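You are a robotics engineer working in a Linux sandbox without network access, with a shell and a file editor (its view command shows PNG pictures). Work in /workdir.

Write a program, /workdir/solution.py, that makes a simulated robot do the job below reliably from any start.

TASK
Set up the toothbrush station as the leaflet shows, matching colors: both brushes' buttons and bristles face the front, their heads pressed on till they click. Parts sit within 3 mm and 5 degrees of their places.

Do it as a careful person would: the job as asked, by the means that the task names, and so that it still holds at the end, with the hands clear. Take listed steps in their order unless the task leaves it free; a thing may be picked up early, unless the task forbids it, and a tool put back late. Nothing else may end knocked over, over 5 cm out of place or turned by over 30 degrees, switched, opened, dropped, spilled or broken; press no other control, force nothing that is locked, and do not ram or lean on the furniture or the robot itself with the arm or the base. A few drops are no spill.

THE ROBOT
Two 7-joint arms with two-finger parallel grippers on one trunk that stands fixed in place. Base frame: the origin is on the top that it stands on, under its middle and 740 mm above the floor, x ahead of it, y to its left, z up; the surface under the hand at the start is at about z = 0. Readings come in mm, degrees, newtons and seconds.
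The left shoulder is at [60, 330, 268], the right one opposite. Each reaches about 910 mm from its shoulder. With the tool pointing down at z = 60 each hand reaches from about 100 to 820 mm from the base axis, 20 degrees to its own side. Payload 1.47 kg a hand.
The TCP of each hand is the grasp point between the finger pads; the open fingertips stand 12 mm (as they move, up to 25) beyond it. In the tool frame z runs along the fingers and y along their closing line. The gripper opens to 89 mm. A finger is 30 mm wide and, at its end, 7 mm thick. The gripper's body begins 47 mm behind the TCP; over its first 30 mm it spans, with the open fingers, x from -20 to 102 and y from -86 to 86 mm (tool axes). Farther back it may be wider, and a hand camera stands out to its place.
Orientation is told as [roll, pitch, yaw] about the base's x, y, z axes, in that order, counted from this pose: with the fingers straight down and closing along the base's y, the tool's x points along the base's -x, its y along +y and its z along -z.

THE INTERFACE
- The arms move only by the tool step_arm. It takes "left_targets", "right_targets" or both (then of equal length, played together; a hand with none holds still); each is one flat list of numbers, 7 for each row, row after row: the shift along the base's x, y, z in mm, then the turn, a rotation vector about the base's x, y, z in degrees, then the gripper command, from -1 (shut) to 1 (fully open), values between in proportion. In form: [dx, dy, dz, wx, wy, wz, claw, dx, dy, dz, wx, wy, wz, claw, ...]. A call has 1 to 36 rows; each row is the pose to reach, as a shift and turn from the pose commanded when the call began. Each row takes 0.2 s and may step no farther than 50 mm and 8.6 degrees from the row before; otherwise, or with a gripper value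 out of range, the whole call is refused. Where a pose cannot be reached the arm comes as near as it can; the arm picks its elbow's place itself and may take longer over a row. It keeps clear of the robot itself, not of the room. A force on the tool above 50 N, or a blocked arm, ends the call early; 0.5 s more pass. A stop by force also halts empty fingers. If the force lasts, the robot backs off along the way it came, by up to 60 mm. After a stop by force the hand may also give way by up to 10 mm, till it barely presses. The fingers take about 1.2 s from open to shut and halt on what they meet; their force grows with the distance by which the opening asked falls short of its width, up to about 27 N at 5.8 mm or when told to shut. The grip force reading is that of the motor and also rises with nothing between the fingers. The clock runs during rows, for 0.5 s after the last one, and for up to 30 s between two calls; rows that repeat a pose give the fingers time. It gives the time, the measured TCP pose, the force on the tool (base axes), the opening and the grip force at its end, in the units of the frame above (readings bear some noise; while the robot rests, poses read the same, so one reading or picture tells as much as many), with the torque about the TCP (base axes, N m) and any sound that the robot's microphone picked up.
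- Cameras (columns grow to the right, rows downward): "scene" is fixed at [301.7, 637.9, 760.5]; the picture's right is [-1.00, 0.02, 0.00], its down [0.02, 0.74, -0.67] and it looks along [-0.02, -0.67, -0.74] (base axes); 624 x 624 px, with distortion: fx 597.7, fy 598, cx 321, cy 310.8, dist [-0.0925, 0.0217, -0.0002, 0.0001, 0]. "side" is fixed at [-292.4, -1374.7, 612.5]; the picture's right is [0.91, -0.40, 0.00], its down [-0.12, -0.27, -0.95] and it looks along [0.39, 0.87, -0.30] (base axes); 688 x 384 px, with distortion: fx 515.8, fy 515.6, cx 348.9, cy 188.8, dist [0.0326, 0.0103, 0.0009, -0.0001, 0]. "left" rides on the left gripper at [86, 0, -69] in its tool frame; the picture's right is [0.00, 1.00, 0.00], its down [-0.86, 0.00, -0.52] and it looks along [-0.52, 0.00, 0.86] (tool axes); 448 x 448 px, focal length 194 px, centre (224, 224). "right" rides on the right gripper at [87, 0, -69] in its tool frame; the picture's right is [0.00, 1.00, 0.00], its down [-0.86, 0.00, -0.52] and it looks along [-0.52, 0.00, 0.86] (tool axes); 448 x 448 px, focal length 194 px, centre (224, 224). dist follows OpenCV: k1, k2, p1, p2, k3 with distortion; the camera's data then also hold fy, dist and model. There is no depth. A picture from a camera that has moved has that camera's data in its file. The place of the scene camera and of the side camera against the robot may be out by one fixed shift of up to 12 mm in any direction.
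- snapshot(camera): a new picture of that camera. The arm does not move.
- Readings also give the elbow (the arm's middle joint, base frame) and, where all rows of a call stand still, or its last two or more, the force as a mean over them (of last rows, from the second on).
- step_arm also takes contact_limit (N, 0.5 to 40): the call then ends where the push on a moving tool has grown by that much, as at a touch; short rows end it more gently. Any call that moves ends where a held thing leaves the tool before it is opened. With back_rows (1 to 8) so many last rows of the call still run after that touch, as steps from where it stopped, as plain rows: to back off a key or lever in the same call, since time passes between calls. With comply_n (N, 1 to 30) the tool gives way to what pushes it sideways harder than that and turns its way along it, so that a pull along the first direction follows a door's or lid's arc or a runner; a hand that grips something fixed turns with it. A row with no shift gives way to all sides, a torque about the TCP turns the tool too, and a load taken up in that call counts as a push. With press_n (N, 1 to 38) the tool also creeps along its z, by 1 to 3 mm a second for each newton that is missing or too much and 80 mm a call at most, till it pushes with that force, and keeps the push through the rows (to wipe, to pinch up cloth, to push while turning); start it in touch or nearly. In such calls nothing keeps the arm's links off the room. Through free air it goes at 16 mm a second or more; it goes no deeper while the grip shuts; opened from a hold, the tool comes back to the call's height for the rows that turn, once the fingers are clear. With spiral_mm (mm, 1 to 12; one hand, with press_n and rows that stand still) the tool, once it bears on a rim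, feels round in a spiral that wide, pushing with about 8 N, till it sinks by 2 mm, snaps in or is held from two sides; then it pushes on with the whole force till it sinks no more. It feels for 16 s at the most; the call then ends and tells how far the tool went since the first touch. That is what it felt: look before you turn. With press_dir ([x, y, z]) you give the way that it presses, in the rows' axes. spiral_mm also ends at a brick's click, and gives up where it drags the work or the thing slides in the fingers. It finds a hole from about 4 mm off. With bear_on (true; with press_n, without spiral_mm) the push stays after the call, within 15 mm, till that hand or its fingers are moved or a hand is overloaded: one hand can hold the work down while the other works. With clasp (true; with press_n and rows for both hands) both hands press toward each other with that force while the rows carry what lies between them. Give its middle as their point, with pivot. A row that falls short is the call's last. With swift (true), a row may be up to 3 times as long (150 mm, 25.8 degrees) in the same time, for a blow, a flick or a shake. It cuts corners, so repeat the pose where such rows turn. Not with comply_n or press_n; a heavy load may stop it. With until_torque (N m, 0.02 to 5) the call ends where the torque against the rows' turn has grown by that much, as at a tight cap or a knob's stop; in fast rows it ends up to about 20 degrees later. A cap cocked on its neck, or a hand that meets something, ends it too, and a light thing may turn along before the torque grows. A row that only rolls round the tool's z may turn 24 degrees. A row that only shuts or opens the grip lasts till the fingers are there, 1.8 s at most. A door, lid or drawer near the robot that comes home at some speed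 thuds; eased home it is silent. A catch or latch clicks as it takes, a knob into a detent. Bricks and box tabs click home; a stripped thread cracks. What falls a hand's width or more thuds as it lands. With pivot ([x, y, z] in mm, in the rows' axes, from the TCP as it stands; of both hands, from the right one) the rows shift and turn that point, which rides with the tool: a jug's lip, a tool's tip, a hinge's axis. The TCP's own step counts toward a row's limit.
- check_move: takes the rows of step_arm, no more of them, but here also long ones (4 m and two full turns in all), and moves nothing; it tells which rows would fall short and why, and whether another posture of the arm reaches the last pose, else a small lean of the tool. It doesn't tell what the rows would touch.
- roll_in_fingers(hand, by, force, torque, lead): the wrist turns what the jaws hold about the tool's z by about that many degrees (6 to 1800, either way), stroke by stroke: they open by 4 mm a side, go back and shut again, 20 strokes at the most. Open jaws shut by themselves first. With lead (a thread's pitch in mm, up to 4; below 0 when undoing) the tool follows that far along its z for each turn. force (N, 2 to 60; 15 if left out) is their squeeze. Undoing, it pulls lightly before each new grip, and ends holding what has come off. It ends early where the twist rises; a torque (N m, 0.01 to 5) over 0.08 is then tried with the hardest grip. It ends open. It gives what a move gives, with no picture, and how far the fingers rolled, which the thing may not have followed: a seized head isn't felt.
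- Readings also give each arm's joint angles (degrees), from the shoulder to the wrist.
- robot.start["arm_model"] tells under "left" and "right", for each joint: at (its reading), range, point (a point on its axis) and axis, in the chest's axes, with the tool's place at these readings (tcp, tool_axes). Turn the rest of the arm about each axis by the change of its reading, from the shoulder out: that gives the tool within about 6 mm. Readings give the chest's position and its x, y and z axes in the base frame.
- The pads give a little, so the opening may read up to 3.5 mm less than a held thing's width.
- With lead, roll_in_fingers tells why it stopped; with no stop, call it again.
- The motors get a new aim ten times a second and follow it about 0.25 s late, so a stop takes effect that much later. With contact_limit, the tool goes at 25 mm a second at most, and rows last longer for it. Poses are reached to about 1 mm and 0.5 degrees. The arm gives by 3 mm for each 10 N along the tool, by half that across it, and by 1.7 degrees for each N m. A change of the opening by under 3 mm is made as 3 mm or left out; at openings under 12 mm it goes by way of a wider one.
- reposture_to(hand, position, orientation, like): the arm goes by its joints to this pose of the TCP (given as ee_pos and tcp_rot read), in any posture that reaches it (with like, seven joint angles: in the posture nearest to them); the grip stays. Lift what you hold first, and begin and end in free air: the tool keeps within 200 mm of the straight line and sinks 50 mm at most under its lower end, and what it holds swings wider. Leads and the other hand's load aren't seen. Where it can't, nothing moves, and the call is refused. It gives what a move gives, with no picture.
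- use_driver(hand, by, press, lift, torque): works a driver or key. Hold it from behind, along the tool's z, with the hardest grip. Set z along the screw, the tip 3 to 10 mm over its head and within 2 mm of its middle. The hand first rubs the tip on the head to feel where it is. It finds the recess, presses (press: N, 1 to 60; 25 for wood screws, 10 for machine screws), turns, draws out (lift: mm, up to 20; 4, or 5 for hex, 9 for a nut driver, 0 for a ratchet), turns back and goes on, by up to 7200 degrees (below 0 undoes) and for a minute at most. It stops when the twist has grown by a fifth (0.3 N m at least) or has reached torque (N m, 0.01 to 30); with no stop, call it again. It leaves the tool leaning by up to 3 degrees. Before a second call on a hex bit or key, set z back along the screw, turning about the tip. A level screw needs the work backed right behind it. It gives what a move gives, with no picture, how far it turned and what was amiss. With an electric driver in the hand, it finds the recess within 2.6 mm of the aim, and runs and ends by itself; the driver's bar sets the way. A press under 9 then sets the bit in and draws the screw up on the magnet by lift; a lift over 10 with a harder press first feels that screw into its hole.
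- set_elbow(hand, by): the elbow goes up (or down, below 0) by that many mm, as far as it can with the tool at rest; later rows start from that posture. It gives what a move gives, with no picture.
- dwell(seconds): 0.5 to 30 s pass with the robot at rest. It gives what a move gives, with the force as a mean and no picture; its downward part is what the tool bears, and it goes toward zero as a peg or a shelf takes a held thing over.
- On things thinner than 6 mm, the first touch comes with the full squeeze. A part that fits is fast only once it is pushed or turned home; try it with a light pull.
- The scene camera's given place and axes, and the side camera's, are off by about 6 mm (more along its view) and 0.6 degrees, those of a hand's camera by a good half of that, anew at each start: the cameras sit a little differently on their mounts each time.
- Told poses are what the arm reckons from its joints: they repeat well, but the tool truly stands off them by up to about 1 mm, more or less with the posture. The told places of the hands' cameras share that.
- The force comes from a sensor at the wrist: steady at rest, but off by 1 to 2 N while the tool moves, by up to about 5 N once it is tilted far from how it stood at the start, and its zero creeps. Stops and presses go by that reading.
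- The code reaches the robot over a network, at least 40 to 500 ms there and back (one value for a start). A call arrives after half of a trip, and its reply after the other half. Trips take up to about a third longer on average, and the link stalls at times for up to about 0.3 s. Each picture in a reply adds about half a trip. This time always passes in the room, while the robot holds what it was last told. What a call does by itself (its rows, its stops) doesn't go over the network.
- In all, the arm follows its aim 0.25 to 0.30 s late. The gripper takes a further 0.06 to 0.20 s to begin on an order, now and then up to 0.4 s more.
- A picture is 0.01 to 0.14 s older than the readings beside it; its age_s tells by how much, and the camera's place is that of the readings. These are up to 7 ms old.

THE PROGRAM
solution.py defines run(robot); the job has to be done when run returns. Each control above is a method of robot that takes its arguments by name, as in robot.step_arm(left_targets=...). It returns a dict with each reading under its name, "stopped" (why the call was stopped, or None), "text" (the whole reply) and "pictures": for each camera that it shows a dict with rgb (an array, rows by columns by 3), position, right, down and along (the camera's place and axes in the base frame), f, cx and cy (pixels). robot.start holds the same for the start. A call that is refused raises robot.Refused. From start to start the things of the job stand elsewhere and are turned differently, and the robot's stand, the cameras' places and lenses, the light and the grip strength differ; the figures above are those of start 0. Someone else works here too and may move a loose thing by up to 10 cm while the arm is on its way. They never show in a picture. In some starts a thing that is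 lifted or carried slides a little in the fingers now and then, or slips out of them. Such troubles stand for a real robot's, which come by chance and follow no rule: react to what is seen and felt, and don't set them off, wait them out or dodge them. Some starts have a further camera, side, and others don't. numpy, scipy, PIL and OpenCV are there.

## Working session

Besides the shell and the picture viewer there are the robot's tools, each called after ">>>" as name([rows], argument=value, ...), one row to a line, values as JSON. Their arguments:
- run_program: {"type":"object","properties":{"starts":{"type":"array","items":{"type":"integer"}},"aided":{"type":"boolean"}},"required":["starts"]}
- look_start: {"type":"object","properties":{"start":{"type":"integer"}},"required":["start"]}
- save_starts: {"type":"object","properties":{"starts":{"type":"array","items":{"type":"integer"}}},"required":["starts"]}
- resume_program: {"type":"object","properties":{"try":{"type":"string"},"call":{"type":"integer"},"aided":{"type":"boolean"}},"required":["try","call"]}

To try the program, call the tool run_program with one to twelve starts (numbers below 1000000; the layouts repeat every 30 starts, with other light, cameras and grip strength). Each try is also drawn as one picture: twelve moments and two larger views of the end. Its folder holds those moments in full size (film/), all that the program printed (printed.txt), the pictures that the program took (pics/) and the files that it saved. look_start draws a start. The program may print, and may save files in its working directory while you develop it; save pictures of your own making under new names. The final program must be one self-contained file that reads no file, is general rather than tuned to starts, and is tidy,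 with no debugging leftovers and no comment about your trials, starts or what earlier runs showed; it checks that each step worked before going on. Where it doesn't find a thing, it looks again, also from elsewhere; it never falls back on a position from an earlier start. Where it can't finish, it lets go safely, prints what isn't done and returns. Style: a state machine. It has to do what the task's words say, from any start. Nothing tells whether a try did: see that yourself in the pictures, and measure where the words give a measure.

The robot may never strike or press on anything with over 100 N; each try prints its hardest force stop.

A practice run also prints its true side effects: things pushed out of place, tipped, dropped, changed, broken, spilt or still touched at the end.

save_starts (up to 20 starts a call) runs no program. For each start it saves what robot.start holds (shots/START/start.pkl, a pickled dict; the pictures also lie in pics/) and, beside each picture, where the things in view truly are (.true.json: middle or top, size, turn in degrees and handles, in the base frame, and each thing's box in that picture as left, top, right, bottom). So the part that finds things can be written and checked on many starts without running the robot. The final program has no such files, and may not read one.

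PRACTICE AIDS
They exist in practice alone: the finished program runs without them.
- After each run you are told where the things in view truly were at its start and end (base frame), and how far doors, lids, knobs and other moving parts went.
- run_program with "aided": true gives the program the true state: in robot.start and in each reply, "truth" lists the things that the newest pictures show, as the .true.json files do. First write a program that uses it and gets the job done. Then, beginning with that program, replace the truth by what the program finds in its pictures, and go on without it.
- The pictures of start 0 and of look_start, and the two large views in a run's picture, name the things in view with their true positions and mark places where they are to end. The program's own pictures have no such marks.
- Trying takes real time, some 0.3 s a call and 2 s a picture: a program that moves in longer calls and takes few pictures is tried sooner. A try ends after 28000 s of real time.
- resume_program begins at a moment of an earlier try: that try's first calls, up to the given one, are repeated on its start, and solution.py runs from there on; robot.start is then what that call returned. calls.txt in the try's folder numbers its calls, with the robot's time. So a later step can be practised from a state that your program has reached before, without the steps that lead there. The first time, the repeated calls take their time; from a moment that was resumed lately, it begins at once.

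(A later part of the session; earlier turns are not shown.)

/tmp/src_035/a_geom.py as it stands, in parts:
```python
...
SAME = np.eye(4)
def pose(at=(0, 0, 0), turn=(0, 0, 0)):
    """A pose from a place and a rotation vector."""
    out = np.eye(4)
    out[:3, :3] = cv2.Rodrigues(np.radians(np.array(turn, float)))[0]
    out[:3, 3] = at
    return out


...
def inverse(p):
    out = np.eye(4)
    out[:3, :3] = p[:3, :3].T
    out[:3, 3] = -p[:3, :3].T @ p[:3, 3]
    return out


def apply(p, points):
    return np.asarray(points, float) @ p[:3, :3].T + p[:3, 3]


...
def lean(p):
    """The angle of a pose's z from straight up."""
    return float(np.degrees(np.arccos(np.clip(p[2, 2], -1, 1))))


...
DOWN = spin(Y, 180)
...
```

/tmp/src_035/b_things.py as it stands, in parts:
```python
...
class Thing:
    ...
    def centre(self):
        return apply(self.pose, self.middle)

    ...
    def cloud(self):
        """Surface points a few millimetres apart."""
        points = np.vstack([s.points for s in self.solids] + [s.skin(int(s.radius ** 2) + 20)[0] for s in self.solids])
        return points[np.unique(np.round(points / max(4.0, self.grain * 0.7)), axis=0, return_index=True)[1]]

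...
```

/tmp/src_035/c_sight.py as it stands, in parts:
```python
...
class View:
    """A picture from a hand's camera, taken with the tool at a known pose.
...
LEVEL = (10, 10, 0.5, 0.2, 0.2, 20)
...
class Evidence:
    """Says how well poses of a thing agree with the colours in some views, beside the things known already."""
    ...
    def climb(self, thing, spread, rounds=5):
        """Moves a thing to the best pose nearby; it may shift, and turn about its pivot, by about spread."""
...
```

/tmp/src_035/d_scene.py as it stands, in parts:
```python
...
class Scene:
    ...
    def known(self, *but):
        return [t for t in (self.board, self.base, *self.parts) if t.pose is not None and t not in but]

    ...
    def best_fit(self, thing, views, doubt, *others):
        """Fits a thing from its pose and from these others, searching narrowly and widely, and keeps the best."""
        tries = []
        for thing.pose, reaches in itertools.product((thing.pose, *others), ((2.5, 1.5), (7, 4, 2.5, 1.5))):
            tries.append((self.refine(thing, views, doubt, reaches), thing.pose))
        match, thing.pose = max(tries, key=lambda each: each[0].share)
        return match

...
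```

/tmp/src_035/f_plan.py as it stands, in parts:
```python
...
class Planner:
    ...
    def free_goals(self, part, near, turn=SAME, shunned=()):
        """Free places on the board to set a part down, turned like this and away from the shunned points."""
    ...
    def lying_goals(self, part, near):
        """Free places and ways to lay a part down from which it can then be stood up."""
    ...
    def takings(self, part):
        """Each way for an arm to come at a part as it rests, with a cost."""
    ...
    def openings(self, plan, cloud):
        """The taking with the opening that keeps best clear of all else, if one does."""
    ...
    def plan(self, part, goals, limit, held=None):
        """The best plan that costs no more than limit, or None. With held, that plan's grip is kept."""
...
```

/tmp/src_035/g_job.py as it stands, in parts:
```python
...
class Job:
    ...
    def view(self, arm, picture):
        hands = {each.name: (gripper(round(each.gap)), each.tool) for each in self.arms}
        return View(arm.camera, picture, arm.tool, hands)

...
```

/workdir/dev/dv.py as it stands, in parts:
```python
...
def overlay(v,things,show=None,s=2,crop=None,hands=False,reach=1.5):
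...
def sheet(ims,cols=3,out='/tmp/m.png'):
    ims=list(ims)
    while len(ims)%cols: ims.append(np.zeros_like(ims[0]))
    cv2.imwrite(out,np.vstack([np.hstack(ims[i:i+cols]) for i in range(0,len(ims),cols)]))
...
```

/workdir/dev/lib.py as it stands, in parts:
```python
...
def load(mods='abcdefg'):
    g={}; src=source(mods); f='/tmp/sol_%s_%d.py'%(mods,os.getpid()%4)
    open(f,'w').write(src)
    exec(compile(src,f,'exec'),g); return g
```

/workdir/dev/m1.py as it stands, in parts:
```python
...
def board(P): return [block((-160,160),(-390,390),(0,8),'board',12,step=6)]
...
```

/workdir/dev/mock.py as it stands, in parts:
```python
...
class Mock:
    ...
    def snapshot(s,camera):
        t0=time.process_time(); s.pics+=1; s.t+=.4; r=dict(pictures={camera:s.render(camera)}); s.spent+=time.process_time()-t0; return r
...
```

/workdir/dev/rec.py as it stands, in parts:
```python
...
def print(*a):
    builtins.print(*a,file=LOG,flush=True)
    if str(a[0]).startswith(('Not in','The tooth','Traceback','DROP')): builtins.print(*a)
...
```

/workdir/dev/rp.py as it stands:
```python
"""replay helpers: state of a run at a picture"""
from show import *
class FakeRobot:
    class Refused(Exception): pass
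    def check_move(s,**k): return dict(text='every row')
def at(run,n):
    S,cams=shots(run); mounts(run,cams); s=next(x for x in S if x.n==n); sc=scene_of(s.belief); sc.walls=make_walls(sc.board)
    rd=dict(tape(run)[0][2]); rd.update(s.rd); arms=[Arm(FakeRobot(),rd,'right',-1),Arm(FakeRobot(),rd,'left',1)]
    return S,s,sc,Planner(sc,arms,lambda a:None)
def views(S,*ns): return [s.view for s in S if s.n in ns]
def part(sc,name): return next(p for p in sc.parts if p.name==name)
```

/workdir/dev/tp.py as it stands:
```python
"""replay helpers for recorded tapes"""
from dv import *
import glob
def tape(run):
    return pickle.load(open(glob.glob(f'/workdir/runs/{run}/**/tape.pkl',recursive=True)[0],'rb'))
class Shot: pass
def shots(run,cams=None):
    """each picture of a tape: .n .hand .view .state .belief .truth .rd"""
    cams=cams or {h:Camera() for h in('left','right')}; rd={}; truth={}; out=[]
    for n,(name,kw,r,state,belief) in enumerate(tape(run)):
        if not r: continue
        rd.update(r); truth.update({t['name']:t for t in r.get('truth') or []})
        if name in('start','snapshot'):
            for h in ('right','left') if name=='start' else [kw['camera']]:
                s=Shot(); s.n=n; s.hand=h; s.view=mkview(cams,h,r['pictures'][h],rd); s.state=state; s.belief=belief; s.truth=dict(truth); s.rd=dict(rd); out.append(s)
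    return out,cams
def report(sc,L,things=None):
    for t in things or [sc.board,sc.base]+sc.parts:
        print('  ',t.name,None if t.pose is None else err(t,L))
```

```bash
cd /workdir/dev; awk '/CHOOSE.*cup/{p=1} /CHOOSE.*pink handle/{p=0} p' ../runs/036_start1008/log.txt | cut -c1-210 | grep -v "check" | head -90; python - <<'E'
from tp import *
T=tape('036_start1008')
last=None
for i,c in enumerate(T):
    r=c[2]
    if r and r.get('truth'):
        for t in r['truth']:
            if 'cup' in t['name'] and t['centre']!=last: print(i,c[0],c[3],r.get('time_s'),t['centre'],t['yaw'],t.get('tilt')); last=t['centre']
E
```

```text
  214   410 CHOOSE    4.0s cup left hold z48 pick [  1.1  28.3 177.7 204.8 151.3] place [ 30.   -0.   90.  149.3 281.7] open 70.5 rel 68.5 ASIDE
      #119 l rows 26 lim None at [184.6, 233.4, 126.8] [-0.3, -28.3, 177.6] miss [-1.3  0.2 -0.2] F [-1.1, -0.3, -1.3] gap 70.4 elb 535 J7 6  
      #120 picture left 
      #121 l rows 3 lim None at [171.3, 232.8, 95.8] [0.3, -28.3, 177.9] miss [ 0.1 -0.3 -0.3] F [-0.8, -0.3, -1.1] gap 70.4 elb 538 J7 5  
      #122 picture left 
  222   418 APPROACH  0.2s cup err [1.8 0.2 0.7] lean 91.7/92 | base err [-0.  -0.3  0.6] yaw -0.1 lean 0.2/0
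        fits cup:0.90/290 cup:0.91/290 cup:0.47/275 cup:0.62/278 base:0.00/0 base:0.00/0 cup:0.92/326 cup:0.92/326 cup:0.47/310 cup:0.49/311
      #123 l rows 17 lim 6 at [140.0, 234.4, 36.9] [0.2, -28.4, 177.9] miss [ 0.5  0.1 -0.3] F [-0.7, -0.3, -1.3] gap 70.4 elb 551 J7 5  
      #124 l rows 1 lim None at [140.2, 234.3, 37.0] [0.3, -28.4, 177.9] miss [ 0.7 -0.  -0.2] F [-0.5, -0.5, -1.1] gap 54.1 elb 551 J7 5  
  229   424 GRASP     0.0s cup err [2.  0.1 1.8] lean 91.7/91 | base err [-0.  -0.3  0.6] yaw -0.1 lean 0.2/0
      #125 l rows 20 lim None at [237.9, 152.3, 70.8] [0.3, -29.9, 90.4] miss [-0.2 -0.1  0. ] F [-0.6, 1.0, -0.9] gap 54.1 elb 563 J7 -24  
  233   431 CARRY     0.0s 
      #126 picture left 
  233   431 ALIGN     0.1s cup err [-0.1 -2.7  1.3] lean 89.9/90 | base err [-0.  -0.3  0.6] yaw -0.1 lean 0.2/0 | in hand [-0.1 -0.1  0. ] [ 0.5 -0.2  0.5]
        fits base:0.00/0 base:0.00/0 cup:0.96/225 cup:0.53/358 cup:0.46/380
      #127 l rows 9 lim 6 at [238.0, 152.6, 46.1] [0.3, -29.9, 90.4] miss [-0.1 -0.2  5.1] F [-0.8, 0.6, -1.0] gap 54.1 elb 561 J7 -18 stopped in row 9 (left hand): the force on the tool changed by as much as w
  236   435 INSERT    0.0s cup err [-0.  -2.4  1.6] lean 89.9/91 | base err [-0.  -0.3  0.6] yaw -0.1 lean 0.2/0 | out 0.1
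      #128 l rows 1 lim None at [237.9, 152.6, 46.0] [0.3, -29.9, 90.4] miss [-0.2 -0.2 -0.1] F [-0.8, 0.6, -0.6] gap 68.8 elb 561 J7 -18  
      #129 l rows 5 lim None at [239.1, 116.5, 109.1] [0.3, -29.9, 90.4] miss [ 0.5 -0.4  0.6] F [-0.8, 0.8, -0.6] gap 68.8 elb 563 J7 -24  
  239   438 RELEASE   0.0s 
      #130 picture left 
  239   439 VERIFY    0.1s cup err [ 0.5 -1.9  1.3] lean 90.1/91 | base err [-0.  -0.3  0.6] yaw -0.1 lean 0.2/0 | off [  1.6 166.4  90.    0. ] placed False
        fits cup:0.84/277 cup:0.84/272 cup:0.49/273 cup:0.61/280 base:0.73/62 base:0.82/62
  239   444 CHOOSE    2.2s cup left hold z48 pick [-60.7   8.4  99.4  85.7 164.3] place [ 21.2 -21.2  45.  117.6 213. ] open 70.5 rel 68.5 ASIDE
      #132 l rows 23 lim None at [250.9, 247.2, 88.7] [28.2, 56.8, 114.7] miss [0.2 0.5 0. ] F [1.8, -1.2, -0.3] gap 71.5 elb 551 J7 -134  
      #133 picture left 
      #134 l rows 3 lim None at [246.5, 219.1, 71.4] [28.5, 56.9, 114.8] miss [-0.6 -0.3 -0.4] F [1.9, -1.5, -0.4] gap 71.5 elb 556 J7 -141  
      #135 picture left 
  249   451 APPROACH  0.3s cup err [0.9 1.1 1.4] lean 90.2/91 | base err [-0.  -0.3  0.6] yaw -0.1 lean 0.2/0
        fits cup:0.95/275 cup:0.94/275 cup:0.70/273 cup:0.69/273 base:0.85/526 base:0.85/529 cup:0.92/333 cup:0.92/333 cup:0.56/335 cup:0.71/334
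      #136 l rows 15 lim 6 at [239.6, 169.7, 44.3] [28.5, 56.9, 114.8] miss [-0.4  0.1 -0. ] F [2.1, -1.3, -0.4] gap 71.5 elb 541 J7 -146  
      #137 l rows 1 lim None at [240.0, 169.8, 44.3] [28.4, 56.8, 114.8] miss [-0.   0.2 -0. ] F [2.0, -1.3, 0.3] gap 55.2 elb 541 J7 -146  
  255   458 GRASP     0.0s cup err [0.3 1.2 1.6] lean 90.1/91 | base err [-0.  -0.3  0.6] yaw -0.1 lean 0.2/0
      #138 l rows 27 lim None at [233.2, 144.5, 91.0] [0.1, -30.1, 45.0] miss [ 0.1 -0.4  0.2] F [0.3, 0.9, -0.1] gap 55.2 elb 539 J7 -64  
  261   466 CARRY     0.1s 
      #139 picture left 
  261   467 ALIGN     0.2s cup err [-2.6 -1.7  0.1] lean 0.9/1 | base err [-0.  -0.3  0.6] yaw -0.1 lean 0.2/0 | in hand [1.3 0.9 0.8] [-0.4  0.9  0.1]
        fits base:0.71/193 base:0.72/193 cup:0.97/283 cup:0.30/333 cup:0.36/336
      #140 l rows 9 lim 6 at [234.1, 144.7, 66.1] [-0.6, -31.0, 45.5] miss [ 0.5 -0.3  4.1] F [0.6, 0.4, 1.5] gap 55.2 elb 546 J7 -57 stopped in row 9 (left hand): the force on the tool changed by as much as wa
  264   471 INSERT    0.0s cup err [-2.4 -1.4 -0.7] lean 0.2/0 | base err [-0.  -0.3  0.6] yaw -0.1 lean 0.2/0 | out -0.9
      #141 l rows 1 lim None at [234.1, 144.8, 66.1] [-0.6, -31.0, 45.4] miss [ 0.5 -0.2  0. ] F [0.9, 0.4, 0.3] gap 68.3 elb 546 J7 -57  
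      #142 l rows 5 lim None at [207.4, 119.1, 128.0] [-0.7, -31.0, 45.5] miss [ 0.2 -0.1  0.1] F [0.4, 0.6, 0.2] gap 68.3 elb 531 J7 -63  
  267   474 RELEASE   0.0s 
      #143 picture left 
  267   475 VERIFY    0.1s cup err [-1.6 -1.2  0.4] lean 0.1/0 | base err [-0.  -0.3  0.6] yaw -0.1 lean 0.2/0 | off [-26.4 181.4   0.4   0. ] placed False
        fits cup:0.90/300 cup:0.90/302 base:0.86/343 base:0.83/342
  267   476 CHOOSE    0.6s cup left hold z68 pick [  0.   -0.1  15.4  60.6 189.7] place [ -0.1   0.2  14.9  53.1 367.8] open 69.5 rel 67.5 SEAT
      #145 l rows 14 lim None at [238.6, 150.1, 162.3] [-0.1, -0.1, 15.3] miss [-0.6  0.3 -0.1] F [0.2, 0.0, -0.3] gap 68.3 elb 522 J7 -122  
      #146 picture left 
      #147 l rows 3 lim None at [241.0, 151.9, 117.9] [-0.1, -0.1, 15.3] miss [ 0.3  0.4 -0.2] F [0.4, 0.2, -0.5] gap 68.3 elb 536 J7 -123  
      #148 picture left 
      FORGET cup
  273   483 APPROACH  0.2s cup MISSING | base err [-0.  -0.3  0.6] yaw -0.1 lean 0.2/0
        fits cup:0.87/236 cup:0.87/236 base:0.91/466 base:0.91/465 cup:0.03/308 cup:0.04/309
  273   483 CHOOSE    0.0s 
      #151 l rows 11 lim None at [201.3, 151.1, 225.2] [-0.1, 0.1, 19.9] miss [ 0.7 -0.2  0.2] F [0.5, 0.0, -0.6] gap 68.3 elb 487 J7 -116  
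      #152 picture left 
      #155 l rows 17 lim None at [240.8, 111.8, 225.3] [0.2, 0.1, 89.9] miss [0.2 0.5 0.3] F [0.4, 0.2, -0.6] gap 68.3 elb 518 J7 -56  
      #156 picture left 
      #159 l rows 18 lim None at [280.4, 151.8, 224.7] [0.1, -0.1, 170.2] miss [-0.2  0.5 -0.3] F [0.5, 0.1, -0.4] gap 68.3 elb 502 J7 5  
      #160 picture left 
  286   498 FIND      0.9s 
        board err [-0.2 -0.4 -6.8] yaw -0.1 lean 0.2/0
        base err [ 0.3 -0.5  0.7] yaw -0.1 lean 0.2/0
        drawer err [ 0.9 -1.1  0.2] yaw -0.1 lean 1.8/0
        sand timer err [-0.2 -0.1  0.5] lean 0.7/0
        yellow head err [-0.1  0.1  0.6] yaw 1.0 lean 0.7/0
        green head err [-1.  -0.8  0.6] yaw -0.1 lean 0.6/0
        cover err [-0.7 -1.   0.6] lean 0.4/0
        cup err [0.9 0.3 0.4] lean 0.3/0
        pink handle err [0.  0.4 0.6] yaw 0.3 lean 0.2/0
        blue handle err [0.  0.3 0.5] yaw -0.2 lean 0.2/0
        blue head err [-0.1 -1.1 -0.7] yaw -1.0 lean 0.2/0
        pink head err [ 0.2 -0.9 -0.9] yaw -1.3 lean 0.2/0
        mounts [[-0.62, -1.41, 0.88, -0.06, -0.05, -0.06], [0.42, 1.25, 7.71, 0.94, -0.1, -0.04]]
        fits base:0.85/441 base:0.85/441 base:0.87/744 base:0.87/745 base:0.91/622 base:0.91/619 base:0.88/1809 base:0.88/1809 cup:0.92/544 cup:0.92/545 cup:0.25/73 cup:0.28/78 cup:0.05/429 cup:0.04/509 cup:0.9
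  286   500 CHOOSE    0.8s cup left hold z68 pick [  0.    0.3  15.   66.  263.8] place [ -0.1   0.2  14.9  53.1 368.4] open 69.5 rel 67.5 SEAT
      #162 l rows 28 lim None at [267.2, 72.0, 162.8] [0.1, 0.4, 14.9] miss [-0.3 -0.3  0.4] F [0.4, -0.3, -0.2] gap 68.3 elb 558 J7 -120  
      #163 picture left 
      #164 l rows 4 lim None at [266.5, 72.1, 118.0] [0.0, 0.4, 14.9] miss [-0.  -0.3 -0.1] F [0.5, -0.5, -0.3] gap 68.3 elb 563 J7 -120  
      #165 picture left 
  296   508 APPROACH  0.3s cup err [0.1 0.3 0.5] lean 0.4/0 | base err [ 0.3 -0.5  0.7] yaw -0.1 lean 0.2/0
        fits cup:0.88/231 cup:0.87/231 base:0.92/532 base:0.92/532 cup:0.93/308 cup:0.96/308
      #166 l rows 8 lim 6 at [266.3, 72.3, 87.3] [0.1, 0.4, 15.0] miss [-0.  -0.1 -0.3] F [0.6, -0.1, -0.3] gap 68.3 elb 565 J7 -119  
      #167 l rows 1 lim None at [266.3, 72.3, 87.6] [0.0, 0.4, 15.0] miss [-0.  -0.1  0. ] F [0.5, 0.0, -0.1] gap 54.1 elb 565 J7 -119  
  301   514 GRASP     0.0s cup err [0.1 0.2 0.8] lean 0.4/0 | base err [ 0.3 -0.5  0.7] yaw -0.1 lean 0.2/0
      #168 l rows 13 lim None at [399.2, 61.9, 149.7] [0.1, 0.4, 15.0] miss [0.3 0.2 0.4] F [0.5, -0.2, -0.6] gap 54.1 elb 562 J7 -127  
  304   518 CARRY     0.0s 
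      #169 picture left 
  304   519 ALIGN     0.2s cup err [ 0.2 -0.7  1.2] lean 1.2/0 | base err [ 0.3 -0.5  0.7] yaw -0.1 lean 0.2/0 | in hand [-0.5 -0.5 -0.5] [0.4 0.8 0.1]
0 start  0.0 [141.0, 234.0, 28.0] -92.0 92
124 step_arm grasp 228.8 [141.0, 234.0, 27.0] -93.0 91
125 step_arm carry 233.4 [238.0, 152.0, 61.0] 180.0 90
127 step_arm insert 236.3 [238.0, 152.0, 36.0] -180.0 91
138 step_arm carry 261.2 [240.0, 151.0, 73.0] 120.0 1
140 step_arm insert 264.2 [241.0, 151.0, 49.0] 120.0 0
147 step_arm approach 273.4 [266.0, 72.0, 49.0] 121.0 0
168 step_arm carry 304.1 [399.0, 62.0, 111.0] 121.0 0
170 step_arm insert 307.8 [399.0, 62.0, 75.0] 121.0 0
208 step_arm carry 380.6 [398.0, 62.0, 75.0] 121.0 0
210 step_arm insert 384.6 [399.0, 62.0, 75.0] 121.0 0
223 step_arm carry 408.0 [398.0, 62.0, 75.0] 121.0 0
225 step_arm insert 411.9 [399.0, 62.0, 75.0] 121.0 0
```

```bash
cd /workdir/dev; export OMP_NUM_THREADS=1; cat ../runs/035_start1008/pics/205_left.json; echo; sed -n '128,150p' ../runs/035_start1008/calls.txt | tr '\n' ';'; cat > p.py <<'E'
from rp import *
import json
S,s,sc,pl=at('036_start1008',130)
cam=s.view.camera; cup=part(sc,'cup'); p0=cup.pose
ims=[]
for n in ('181_left','184_left','203_left','205_left'):
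    d=json.load(open(f'/workdir/runs/035_start1008/pics/{n}.json')); d['rgb']=cv2.imread(f'/workdir/runs/035_start1008/pics/{n}.png')[:,:,::-1]
    v=View(cam,d,SAME,{})
    tool=v.told@inverse(inverse(s.view.tool)@s.view.told); v.tool=tool
    cup.pose=p0
    ev=Evidence([v],sc.known(cup)); ev.climb(cup,(20,20,0,0,0,15),6)
    m=sc.best_fit(cup,[v],LEVEL,cup.reversed)
    print(n,m,cup.centre,cup.pose[:3,2],'tool',tool[:3,3],tool[:3,2],tool[:3,1], 'cup in tool',apply(inverse(tool),cup.centre))
    ims.append(overlay(v,sc.known(),s=2))
print(sc.board.centre)
sheet(ims,2)
E
python p.py
```

```text
{"position": [273.4, 232.9, 177.4], "right": [-0.9656, -0.029, 0.2585], "down": [-0.1517, 0.8702, -0.4689], "along": [-0.2114, -0.4919, -0.8446], "f": 193.8, "cx": 224.0, "cy": 224.0, "age_s": 0.03}
128 215.6 s snapshot;129 217.4 s step_arm;130 217.5 s snapshot;131 219.5 s step_arm;132 221.0 s step_arm;133 225.3 s step_arm;134 225.5 s snapshot;135 231.7 s step_arm;136 233.0 s step_arm;137 234.7 s step_arm;138 234.9 s snapshot;139 243.3 s step_arm;140 243.5 s check_move;141 250.0 s step_arm;142 250.1 s snapshot;143 251.6 s step_arm;144 251.7 s snapshot;145 255.9 s step_arm;146 258.0 s step_arm;147 262.7 s step_arm;148 262.8 s snapshot;149 265.0 s step_arm;150 266.3 s step_arm;181_left Match(share=np.float64(0.8710548087258783), length=np.float64(317.9960026005639)) [238.1 145.9  37.2] [-0.  1. -0.] tool [238.5 117.2 119.7] [-0.   0.5 -0.9] [-1. -0.  0.] cup in tool [16.  -0.1 85.8]
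184_left Match(share=np.float64(0.9452668182110587), length=np.float64(276.5630955590532)) [238.3 149.6  37.5] [-0.  1.  0.] tool [249.1 243.2  88.2] [-0.1 -0.9 -0.5] [-1.  -0.   0.3] cup in tool [  1.1  -0.5 107. ]
203_left Match(share=np.float64(0.925577438879206), length=np.float64(273.77347185326164)) [238.4 149.1  37.6] [-0.  1.  0.] tool [249.8 246.4  88. ] [-0.1 -0.9 -0.5] [-1.  -0.   0.3] cup in tool [  3.    0.  110.1]
205_left Match(share=np.float64(0.8981140480490044), length=np.float64(329.95782730183623)) [238.3 149.3  37.5] [-0.  1. -0.] tool [245.4 215.4  71.5] [-0.1 -0.9 -0.5] [-1.  -0.   0.3] cup in tool [ 2.2  0.  74.6]
[357.8 -30.4   5.2]
```

View /tmp/m.png

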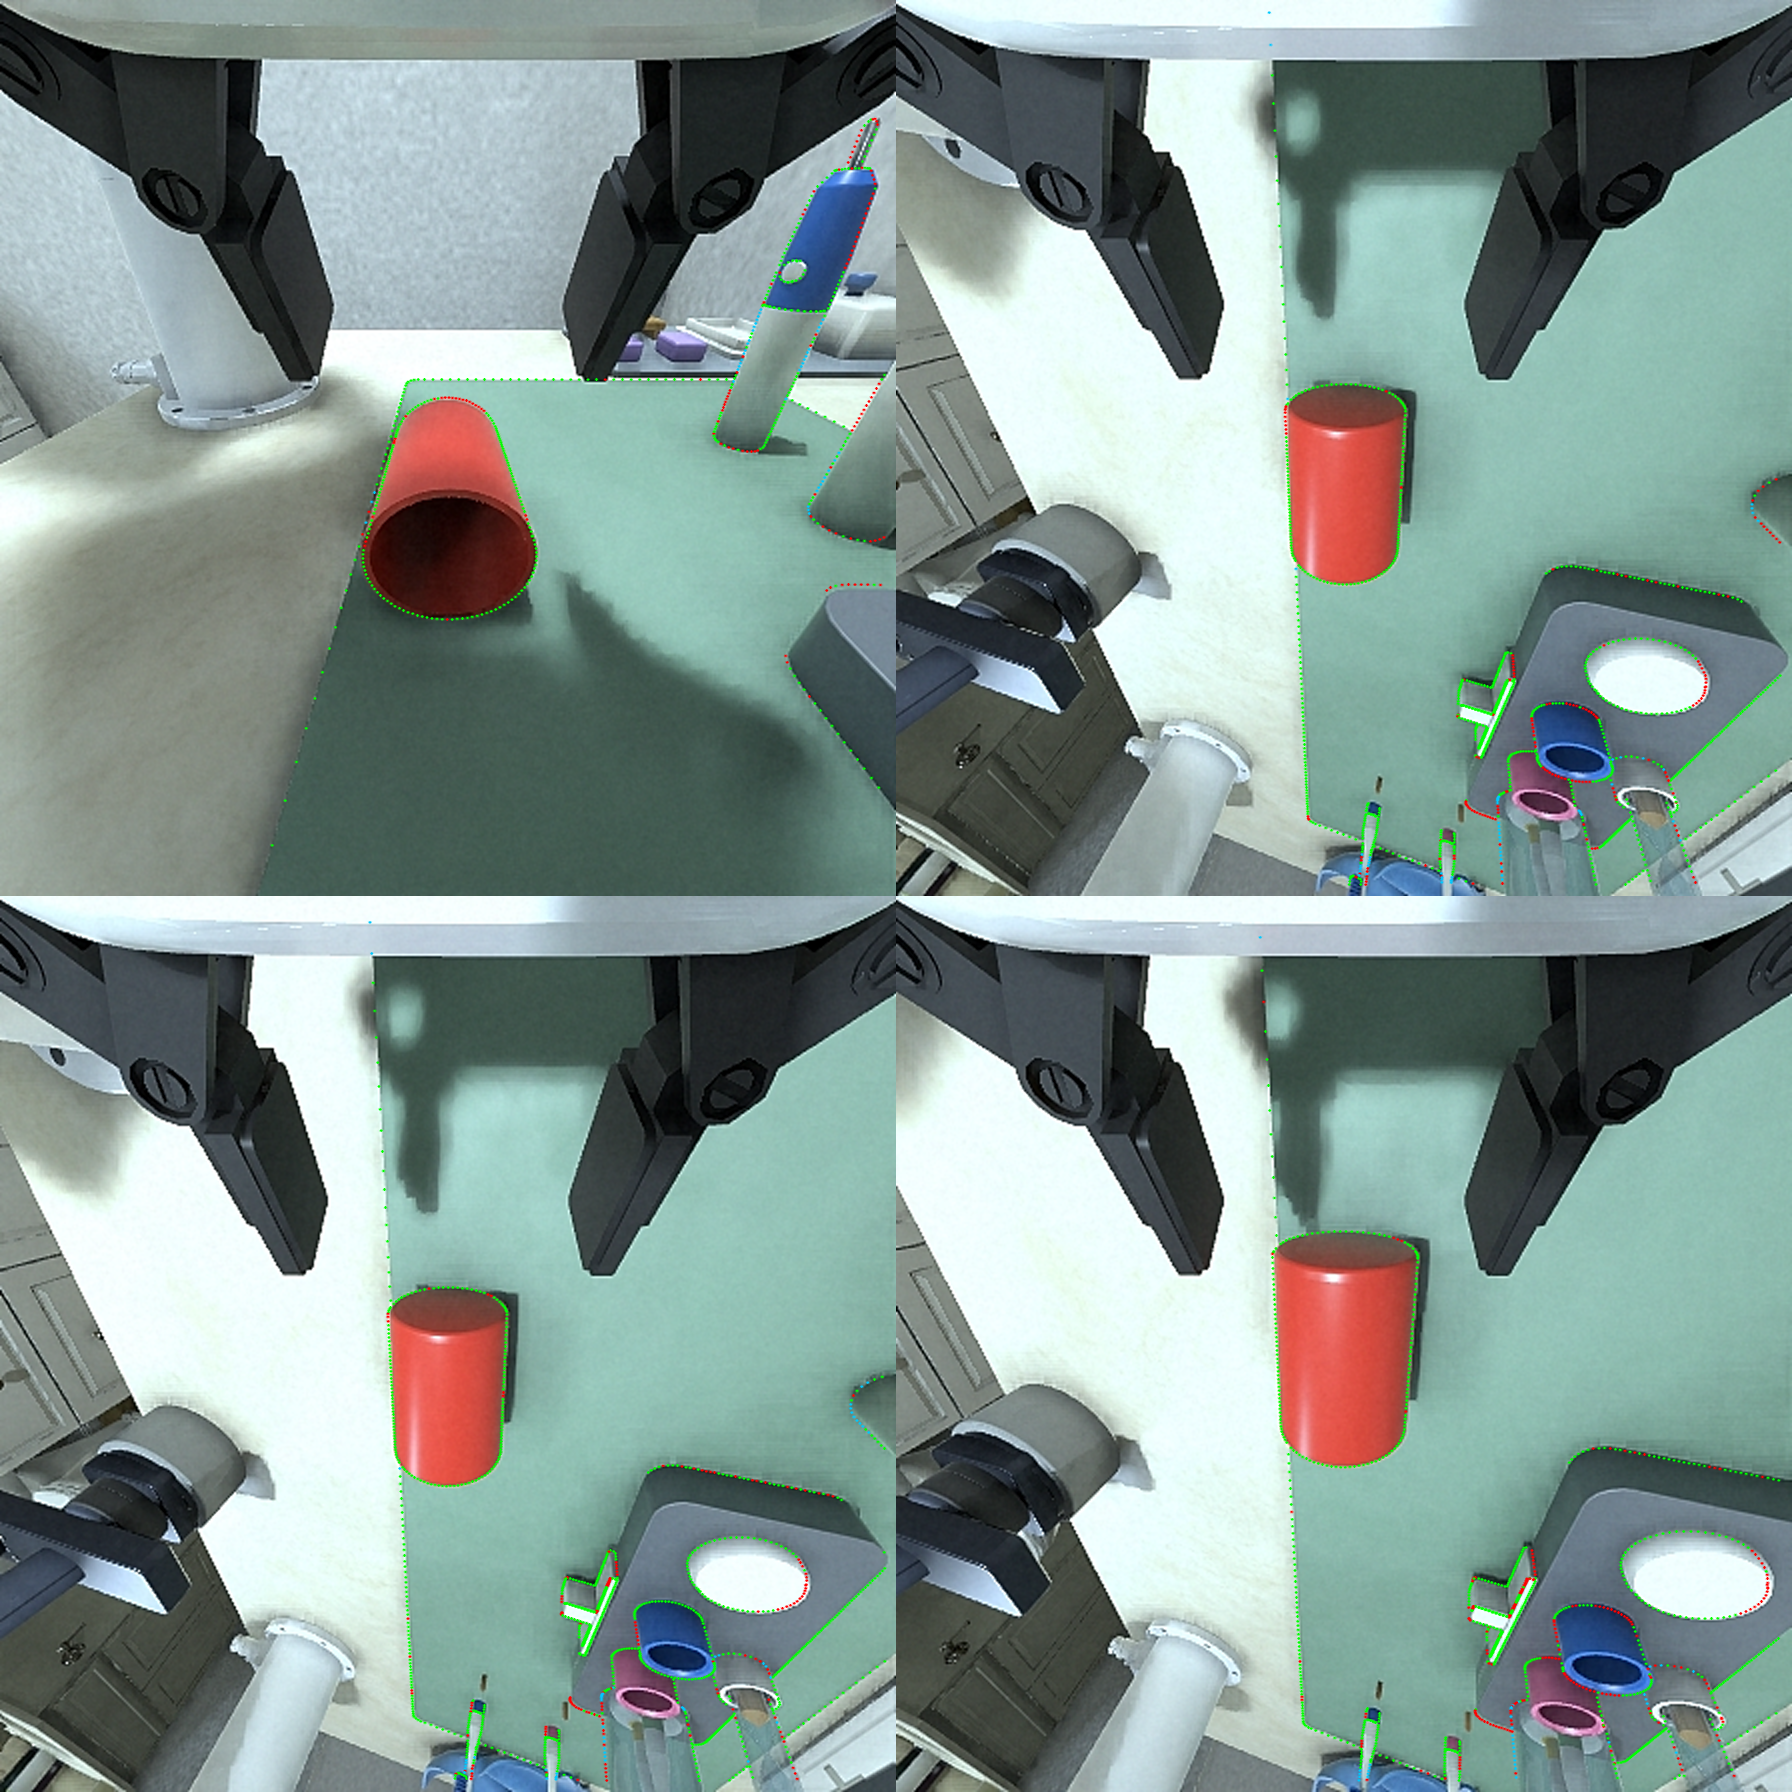

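```bash
cd /workdir; cat > solution.py <<'E'
def show(tag, r):
    print(tag, {k: r.get(k) for k in ("time_s", "stopped", "left_ee_pos", "left_tcp_rot", "left_finger_gap", "left_finger_force", "left_contact_force", "heard")},
          [t for t in r.get("truth") or [] if "cup" in t["name"]])

def run(robot):
    show("start", robot.start)
    print(robot.start.get("text", "")[:600])
    for i in range(6):
        show("dwell", robot.dwell(seconds=0.5))
        show("pic", robot.snapshot(camera="scene"))
E
```

```text
(no output)
```

>>> resume_program(try="035_start1008", call=177, aided=true)

```text
start 1008: the program ran to its end; ended at 327 s after 12 calls; force stops 0; side effects: bs cup on the floor; picture: runs/037_start1008/film.png
truly, at the start (base frame, mm): blue toothbrush handle middle [428.0, 240.0, 91.0], turned -70.0 degrees; pink toothbrush handle middle [428.0, 160.0, 91.0], turned -115.0 degrees; green brush head middle [356.0, -230.0, 48.0], turned -90.0 degrees; yellow brush head middle [276.0, -230.0, 48.0], turned -90.0 degrees; brush head cover middle [460.0, -288.0, 64.0], turned -16.0 degrees; upturned gargle cup middle [141.0, 234.0, 28.0], turned -92.0 degrees; sand timer middle [336.0, 251.0, 48.0], turned 46.0 degrees; drip drawer middle [221.0, 103.0, 18.0], turned 83.0 degrees; blue brush head middle [276.0, -299.0, 49.0], turned -110.0 degrees; pink brush head middle [356.0, -301.0, 49.0], turned -65.0 degrees; toothbrush station base middle [398.0, -30.0, 34.0], turned -90.0 degrees; toothbrush board middle [358.0, -30.0, 11.0], turned -90.0 degrees; toothbrush station leaflet middle [635.0, -70.0, 133.0], turned -89.0 degrees
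truly, at the end (base frame, mm): blue toothbrush handle middle [428.0, 240.0, 91.0], turned -70.0 degrees; pink toothbrush handle middle [428.0, 160.0, 91.0], turned -115.0 degrees; green brush head middle [396.0, -110.0, 82.0], turned -90.0 degrees; yellow brush head middle [395.0, -134.0, 82.0], turned -90.0 degrees; brush head cover middle [398.0, -121.0, 90.0], turned -1.0 degrees; upturned gargle cup middle [-659.0, -58.0, -712.0], turned -18.0 degrees; sand timer middle [429.0, -30.0, 75.0], turned 45.0 degrees; drip drawer middle [371.0, -30.0, 22.0], turned -90.0 degrees; blue brush head middle [275.0, -299.0, 48.0], turned -110.0 degrees; pink brush head middle [355.0, -301.0, 48.0], turned -65.0 degrees; toothbrush board middle [358.0, -30.0, 11.0], turned -90.0 degrees; toothbrush station base middle [398.0, -30.0, 34.0], turned -90.0 degrees; lavender guest soap middle [417.0, 430.0, 19.0], turned -86.0 degrees; blue guest towel middle [348.0, -552.0, 22.0], its own corners [[424.0, -650.0, 3.0], [329.0, -587.0, 3.0], [217.0, -589.0, 35.0], [402.0, -404.0, 13.0]], 30% lying open; lavender guest soap middle [483.0, 430.0, 19.0], turned -93.0 degrees; bamboo drain grid middle [450.0, 528.0, 19.0], turned -2.0 degrees
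92, 'foot_top_z': [-746.0, -679.0]}]
pic {'time_s': None, 'stopped': None, 'left_ee_pos': None, 'left_tcp_rot': None, 'left_finger_gap': None, 'left_finger_force': None, 'left_contact_force': None, 'heard': None} [{'name': 'upturned gargle cup', 'centre': [-122.0, -414.0, -712.0], 'size': [56.0, 56.0, 80.0], 'yaw': 168.0, 'tilt': 92, 'foot_top_z': [-749.0, -675.0]}]
dwell {'time_s': 323.7, 'stopped': None, 'left_ee_pos': [239.0, 165.2, 161.4], 'left_tcp_rot': [27.9, 56.9, 115.7], 'left_finger_gap': 0.0, 'left_finger_force': 21.6, 'left_contact_force': [1.9, -2.0, -0.8], 'heard': None} [{'name': 'upturned gargle cup', 'centre': [-348.0, -335.0, -712.0], 'size': [56.0, 56.0, 80.0], 'yaw': -31.0, 'tilt': 92, 'foot_top_z': [-751.0, -673.0]}]
pic {'time_s': None, 'stopped': None, 'left_ee_pos': None, 'left_tcp_rot': None, 'left_finger_gap': None, 'left_finger_force': None, 'left_contact_force': None, 'heard': None} [{'name': 'upturned gargle cup', 'centre': [-369.0, -324.0, -712.0], 'size': [56.0, 56.0, 80.0], 'yaw': -29.0, 'tilt': 92, 'foot_top_z': [-747.0, -677.0]}]
dwell {'time_s': 325.0, 'stopped': None, 'left_ee_pos': [239.0, 165.2, 161.4], 'left_tcp_rot': [27.9, 56.9, 115.7], 'left_finger_gap': 0.0, 'left_finger_force': 21.9, 'left_contact_force': [1.9, -2.0, -0.7], 'heard': None} [{'name': 'upturned gargle cup', 'centre': [-528.0, -210.0, -712.0], 'size': [56.0, 56.0, 80.0], 'yaw': -41.0, 'tilt': 92, 'foot_top_z': [-752.0, -672.0]}]
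pic {'time_s': None, 'stopped': None, 'left_ee_pos': None, 'left_tcp_rot': None, 'left_finger_gap': None, 'left_finger_force': None, 'left_contact_force': None, 'heard': None} [{'name': 'upturned gargle cup', 'centre': [-541.0, -198.0, -712.0], 'size': [56.0, 56.0, 80.0], 'yaw': -39.0, 'tilt': 92, 'foot_top_z': [-750.0, -675.0]}]
dwell {'time_s': 326.3, 'stopped': None, 'left_ee_pos': [239.0, 165.2, 161.4], 'left_tcp_rot': [27.9, 56.9, 115.7], 'left_finger_gap': 0.0, 'left_finger_force': 21.7, 'left_contact_force': [1.8, -1.9, -0.7], 'heard': None} [{'name': 'upturned gargle cup', 'centre': [-643.0, -81.0, -712.0], 'size': [56.0, 56.0, 80.0], 'yaw': -53.0, 'tilt': 92, 'foot_top_z': [-752.0, -673.0]}]
pic {'time_s': None, 'stopped': None, 'left_ee_pos': None, 'left_tcp_rot': None, 'left_finger_gap': None, 'left_finger_force': None, 'left_contact_force': None, 'heard': None} [{'name': 'upturned gargle cup', 'centre': [-651.0, -70.0, -712.0], 'size': [56.0, 56.0, 80.0], 'yaw': -52.0, 'tilt': 92, 'foot_top_z': [-752.0, -673.0]}]
```

```bash
cd /workdir; cp /tmp/solution_035.py solution.py; cut -c1-700 runs/037_start1008/printed.txt | head -24; grep -h -B1 -A1 "left the tool\|leaves\|left the" runs/0[23]*/log.txt 2>/dev/null | grep "#" | grep -i "stopped" | cut -c1-220 | head -30
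```

```text
start {'time_s': 318.6, 'stopped': 'stopped in row 5 (left hand): the held thing left the tool; the commanded pose is now the measured one', 'left_ee_pos': [238.8, 165.4, 161.3], 'left_tcp_rot': [27.7, 56.7, 115.5], 'left_finger_gap': 18.9, 'left_finger_force': 0.8, 'left_contact_force': [1.0, -1.6, -0.6], 'heard': None} [{'name': 'upturned gargle cup', 'centre': [115.0, 138.0, 28.0], 'size': [56.0, 56.0, 80.0], 'yaw': 3.0, 'tilt': 92, 'foot_top_z': [-5.0, 61.0]}]
time_s: 318.6
left_ee_pos: [238.8, 165.4, 161.3]
left_tcp_rot: [27.7, 56.7, 115.5]
left_contact_force: [1.0, -1.6, -0.6]
left_wrist_torque: [0.04, 0.09, -0.18]
left_finger_gap: 18.9
left_finger_force: 0.8
left_joint angles: [27.6, -48.8, -43.1, 178.0, 35.0, 57.9, -103.9]
left_elbow: [-96.9, 452.0, 489.8]
right_ee_pos: [330.3, -469.9, 379.4]
right_tcp_rot: [0.2, 0.0, -50.3]
right_contact_force: [-0.6, 0.0, -0.3]
right_wrist_torque: [0.0, -0.08, 0.01]
right_finger_gap: 31.5
right_finger_force: 0.1
right_joint angles: [27.4, -43.2, -33.3, 120.3, -22.1, 97.1, -130.9]
right_elbow: [-76.2, -432.9, 5
dwell {'time_s': 319.7, 'stopped': None, 'left_ee_pos': [239.0, 165.2, 161.4], 'left_tcp_rot': [27.9, 56.9, 115.7], 'left_finger_gap': 0.0, 'left_finger_force': 21.9, 'left_contact_force': [1.9, -1.9, -0.8], 'heard': None} [{'name': 'upturned gargle cup', 'centre': [-122.0, 185.0, -199.0], 'size': [56.0, 56.0, 80.0], 'yaw': 142.0, 'tilt': 61, 'foot_top_z': [-247.0, -151.0]}]
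pic {'time_s': None, 'stopped': None, 'left_ee_pos': None, 'left_tcp_rot': None, 'left_finger_gap': None, 'left_finger_force': None, 'left_contact_force': None, 'heard': None} [{'name': 'upturned gargle cup', 'centre': [-154.0, 186.0, -514.0], 'size': [56.0, 56.0, 80.0], 'yaw': 54.0, 'tilt': 86, 'foot_top_z': [-553.0, -474.0]}]
dwell {'time_s': 321.1, 'stopped': None, 'left_ee_pos': [239.0, 165.2, 161.4], 'left_tcp_rot': [27.9, 56.9, 115.7], 'left_finger_gap': 0.0, 'left_finger_force': 21.6, 'left_contact_force': [1.8, -1.9, -0.8], 'heard': 'thud, thud'} [{'name': 'upturned gargle cup', 'centre': [227.0, -394.0, -705.0], 'size': [56.0, 56.0, 80.0], 'yaw': -168.0, 'tilt': 105, 'foot_top_z': [-751.0, -658.0]}]
pic {'time_s': None, 'stopped': None, 'left_ee_pos': None, 'left_tcp_rot': None, 'left_finger_gap': None, 'left_finger_force': None, 'left_contact_force': None, 'heard': None} [{'name': 'upturned gargle cup', 'centre': [198.0, -409.0, -709.0], 'size': [56.0, 56.0, 80.0], 'yaw': -161.0, 'tilt': 98, 'foot_top_z': [-753.0, -664.0]}]
dwell {'time_s': 322.4, 'stopped': None, 'left_ee_pos': [239.0, 165.2, 161.4], 'left_tcp_rot': [27.9, 56.9, 115.7], 'left_finger_gap': 0.0, 'left_finger_force': 21.6, 'left_contact_force': [1.8, -1.9, -0.7], 'heard': None} [{'name': 'upturned gargle cup', 'centre': [-93.0, -419.0, -712.0], 'size': [56.0, 56.0, 80.0], 'yaw': 160.0, 'tilt': 92, 'foot_top_z': [-746.0, -679.0]}]
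pic {'time_s': None, 'stopped': None, 'left_ee_pos': None, 'left_tcp_rot': None, 'left_finger_gap': None, 'left_finger_force': None, 'left_contact_force': None, 'heard': None} [{'name': 'upturned gargle cup', 'centre': [-122.0, -414.0, -712.0], 'size': [56.0, 56.0, 80.0], 'yaw': 168.0, 'tilt': 92, 'foot_top_z': [-749.0, -675.0]}]
      #76 l rows 23 lim None at [380.6, 100.3, 319.7] [0.0, 0.1, 0.0] miss [ 0.3 -1.2 95.3] F [-0.2, -0.6, -0.1] gap 0.0 elb 564 J7 -144 stopped in row 19 (left hand): the held thing left the tool; the commanded pose is 
      #247 r rows 19 lim None at [230.2, -182.6, 76.2] [-3.7, -42.2, -56.7] miss [ 1.6 -2.2 11.5] F [0.1, 0.1, 1.4] gap 0.0 elb 565 J7 -25 stopped in row 16 (right hand): the held thing left the tool; the commanded pose 
      #109 r rows 18 lim None at [368.4, -284.8, 271.7] [0.0, 0.1, -14.5] miss [  20.2 -212.5    4.1] F [0.1, -0.3, 0.0] gap 0.0 elb 534 J7 -144 stopped in row 7 (right hand): the held thing left the tool; the commanded 
      #145 l rows 17 lim None at [204.5, 335.4, 165.2] [-0.1, 20.1, 44.7] miss [-146.2  222.2   17. ] F [0.3, -0.2, -0.2] gap 26.7 elb 472 J7 -140 stopped in row 5 (left hand): the held thing left the tool; the commanded
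      #164 l rows 20 lim None at [428.1, 340.5, 268.0] [-0.1, -0.1, 49.6] miss [ 46.9 240.3  41.8] F [0.0, 0.4, -0.3] gap 0.0 elb 520 J7 -106 stopped in row 5 (left hand): the held thing left the tool; the commanded pose
      #70 l rows 15 lim None at [428.2, 340.4, 256.2] [-0.4, -0.2, 19.0] miss [128.6  10.5  83.4] F [-0.6, -0.2, 0.4] gap 0.0 elb 548 J7 -148 stopped in row 5 (left hand): the held thing left the tool; the commanded pose
      #150 l rows 20 lim None at [427.4, 290.5, 257.9] [0.1, 0.0, 50.2] miss [ 47.  240.   34.5] F [-0.5, 0.0, -0.2] gap 0.0 elb 560 J7 -118 stopped in row 5 (left hand): the held thing left the tool; the commanded pose 
      #43 r rows 16 lim None at [233.7, -79.7, 93.6] [0.0, 0.2, 0.1] miss [-1.   0.1 34.6] F [0.0, 0.4, -0.2] gap 0.0 elb 562 J7 -122 stopped in row 13 (right hand): the held thing left the tool; the commanded pose is no
      #43 r rows 12 lim None at [159.9, 157.8, 86.8] [-0.1, 0.1, -0.1] miss [-25.3 137.6  29.2] F [-0.5, 0.0, -0.1] gap 0.0 elb 530 J7 -111 stopped in row 5 (right hand): the held thing left the tool; the commanded pose 
      #118 r rows 18 lim None at [446.0, -286.8, 272.0] [-0.2, 0.1, -11.9] miss [  47.3 -164.7    4.6] F [0.4, -0.7, 0.2] gap 0.0 elb 500 J7 -130 stopped in row 8 (right hand): the held thing left the tool; the commanded
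      #140 l rows 19 lim None at [427.6, 160.4, 260.6] [-0.2, -0.5, -9.5] miss [ 46.  219.8  35.4] F [-0.1, 0.3, 0.1] gap 0.0 elb 565 J7 -164 stopped in row 5 (left hand): the held thing left the tool; the commanded pose
      #146 r rows 25 lim None at [326.0, -279.6, 137.0] [7.1, -27.6, -99.6] miss [ 108.7 -410.8   70.3] F [0.1, 0.3, 0.1] gap 0.0 elb 524 J7 -16 stopped in row 5 (right hand): the held thing left the tool; the commanded 
      #43 r rows 14 lim None at [203.6, 179.4, 86.6] [-0.4, -0.2, 168.9] miss [-31.8 108.5  29.1] F [-0.2, 0.0, -0.1] gap 0.0 elb 509 J7 102 stopped in row 6 (right hand): the held thing left the tool; the commanded pose
      #223 l rows 18 lim None at [427.7, 340.6, 280.5] [0.1, 0.0, 49.9] miss [ 47.2 240.4  26.9] F [-0.9, -0.4, -0.5] gap 0.0 elb 524 J7 -106 stopped in row 5 (left hand): the held thing left the tool; the commanded pose
```

```bash
cd /workdir/dev; export OMP_NUM_THREADS=1; cat > p.py <<'E'
from rp import *
S,cams=shots('036_start1008'); print([s.n for s in S if 105<s.n<135])
S,s,sc,pl=at('036_start1008',120); cup=part(sc,'cup')
print([(t.name,t.centre.round()) for t in sc.known() if not t.placed])
kept=cup.pose
for g in pl.lying_goals(cup,cup.centre):
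    cup.pose=g.pose; cloud=pl.cloud(sc.known(cup))
    ways=sorted([(c,p) for c,p in pl.takings(cup) if p.grip[2,2]<-0.6 and c<70],key=lambda w:w[0])[:6]
    best=min([(c+m,p) for c,q in ways for m,p in pl.openings(q,cloud)],key=lambda w:w[0])
    tool=cup.pose@best[1].grip
    nx=pl.plan(cup,pl.free_goals(cup,cup.centre),150)
    t2=nx and cup.pose@nx.grip
    print(cup.centre.round(),round(np.degrees(np.arctan2(g.pose[1,2],g.pose[0,2]))),'cost %.1f stand %.1f'%(g.cost,best[0]),best[1].arm.name,'tilt %.2f'%tool[2,1], nx and (nx.arm.name,nx.hold.at[2],'tilt %.2f pitch %.0f'%(t2[2,1],lean(t2@DOWN))))
    cup.pose=kept
E
python p.py
```

```text
[106, 108, 112, 116, 120, 122, 126, 130, 133]
[('board', array([358., -30.,   5.])), ('base', array([398., -30.,  35.])), ('cup', array([141., 235.,  29.])), ('pink handle', array([428., 160.,  92.])), ('blue handle', array([428., 240.,  92.])), ('blue head', array([ 275., -300.,   48.])), ('pink head', array([ 355., -302.,   48.]))]
[238. 150.  38.] 180 cost 3.3 stand 29.5 right tilt 0.00 ('right', 48, 'tilt 0.00 pitch 30')
[298. 270.  37.] 180 cost 4.1 stand 39.6 right tilt -0.26 ('right', 48, 'tilt 0.26 pitch 33')
[238. 230.  37.] -135 cost 2.5 stand 16.0 left tilt 0.00 ('left', 48, 'tilt 0.00 pitch 45')
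[238. 310.  37.] -135 cost 3.1 stand 22.2 right tilt 0.00 ('right', 48, 'tilt 0.00 pitch 45')
[238. 150.  38.] -135 cost 3.3 stand 17.1 left tilt 0.00 ('left', 48, 'tilt 0.00 pitch 30')
[298. 270.  37.] -135 cost 4.1 stand 15.8 left tilt 0.00 ('left', 48, 'tilt 0.00 pitch 60')
[238. 150.  38.] 90 cost 3.3 stand 25.0 left tilt 0.26 ('left', 48, 'tilt 0.26 pitch 61')
[298. 270.  37.] 90 cost 4.1 stand 14.2 left tilt -0.00 ('left', 48, 'tilt -0.00 pitch 45')
[238. 230.  37.] -90 cost 2.5 stand 17.0 left tilt 0.00 ('left', 48, 'tilt 0.00 pitch 30')
[238. 310.  37.] -90 cost 3.1 stand 14.2 left tilt 0.00 ('left', 48, 'tilt 0.00 pitch 45')
[238. 150.  38.] -90 cost 3.3 stand 17.3 right tilt 0.00 ('right', 48, 'tilt 0.00 pitch 60')
[298. 270.  37.] -90 cost 4.1 stand 14.2 left tilt 0.00 ('left', 48, 'tilt 0.00 pitch 60')
```

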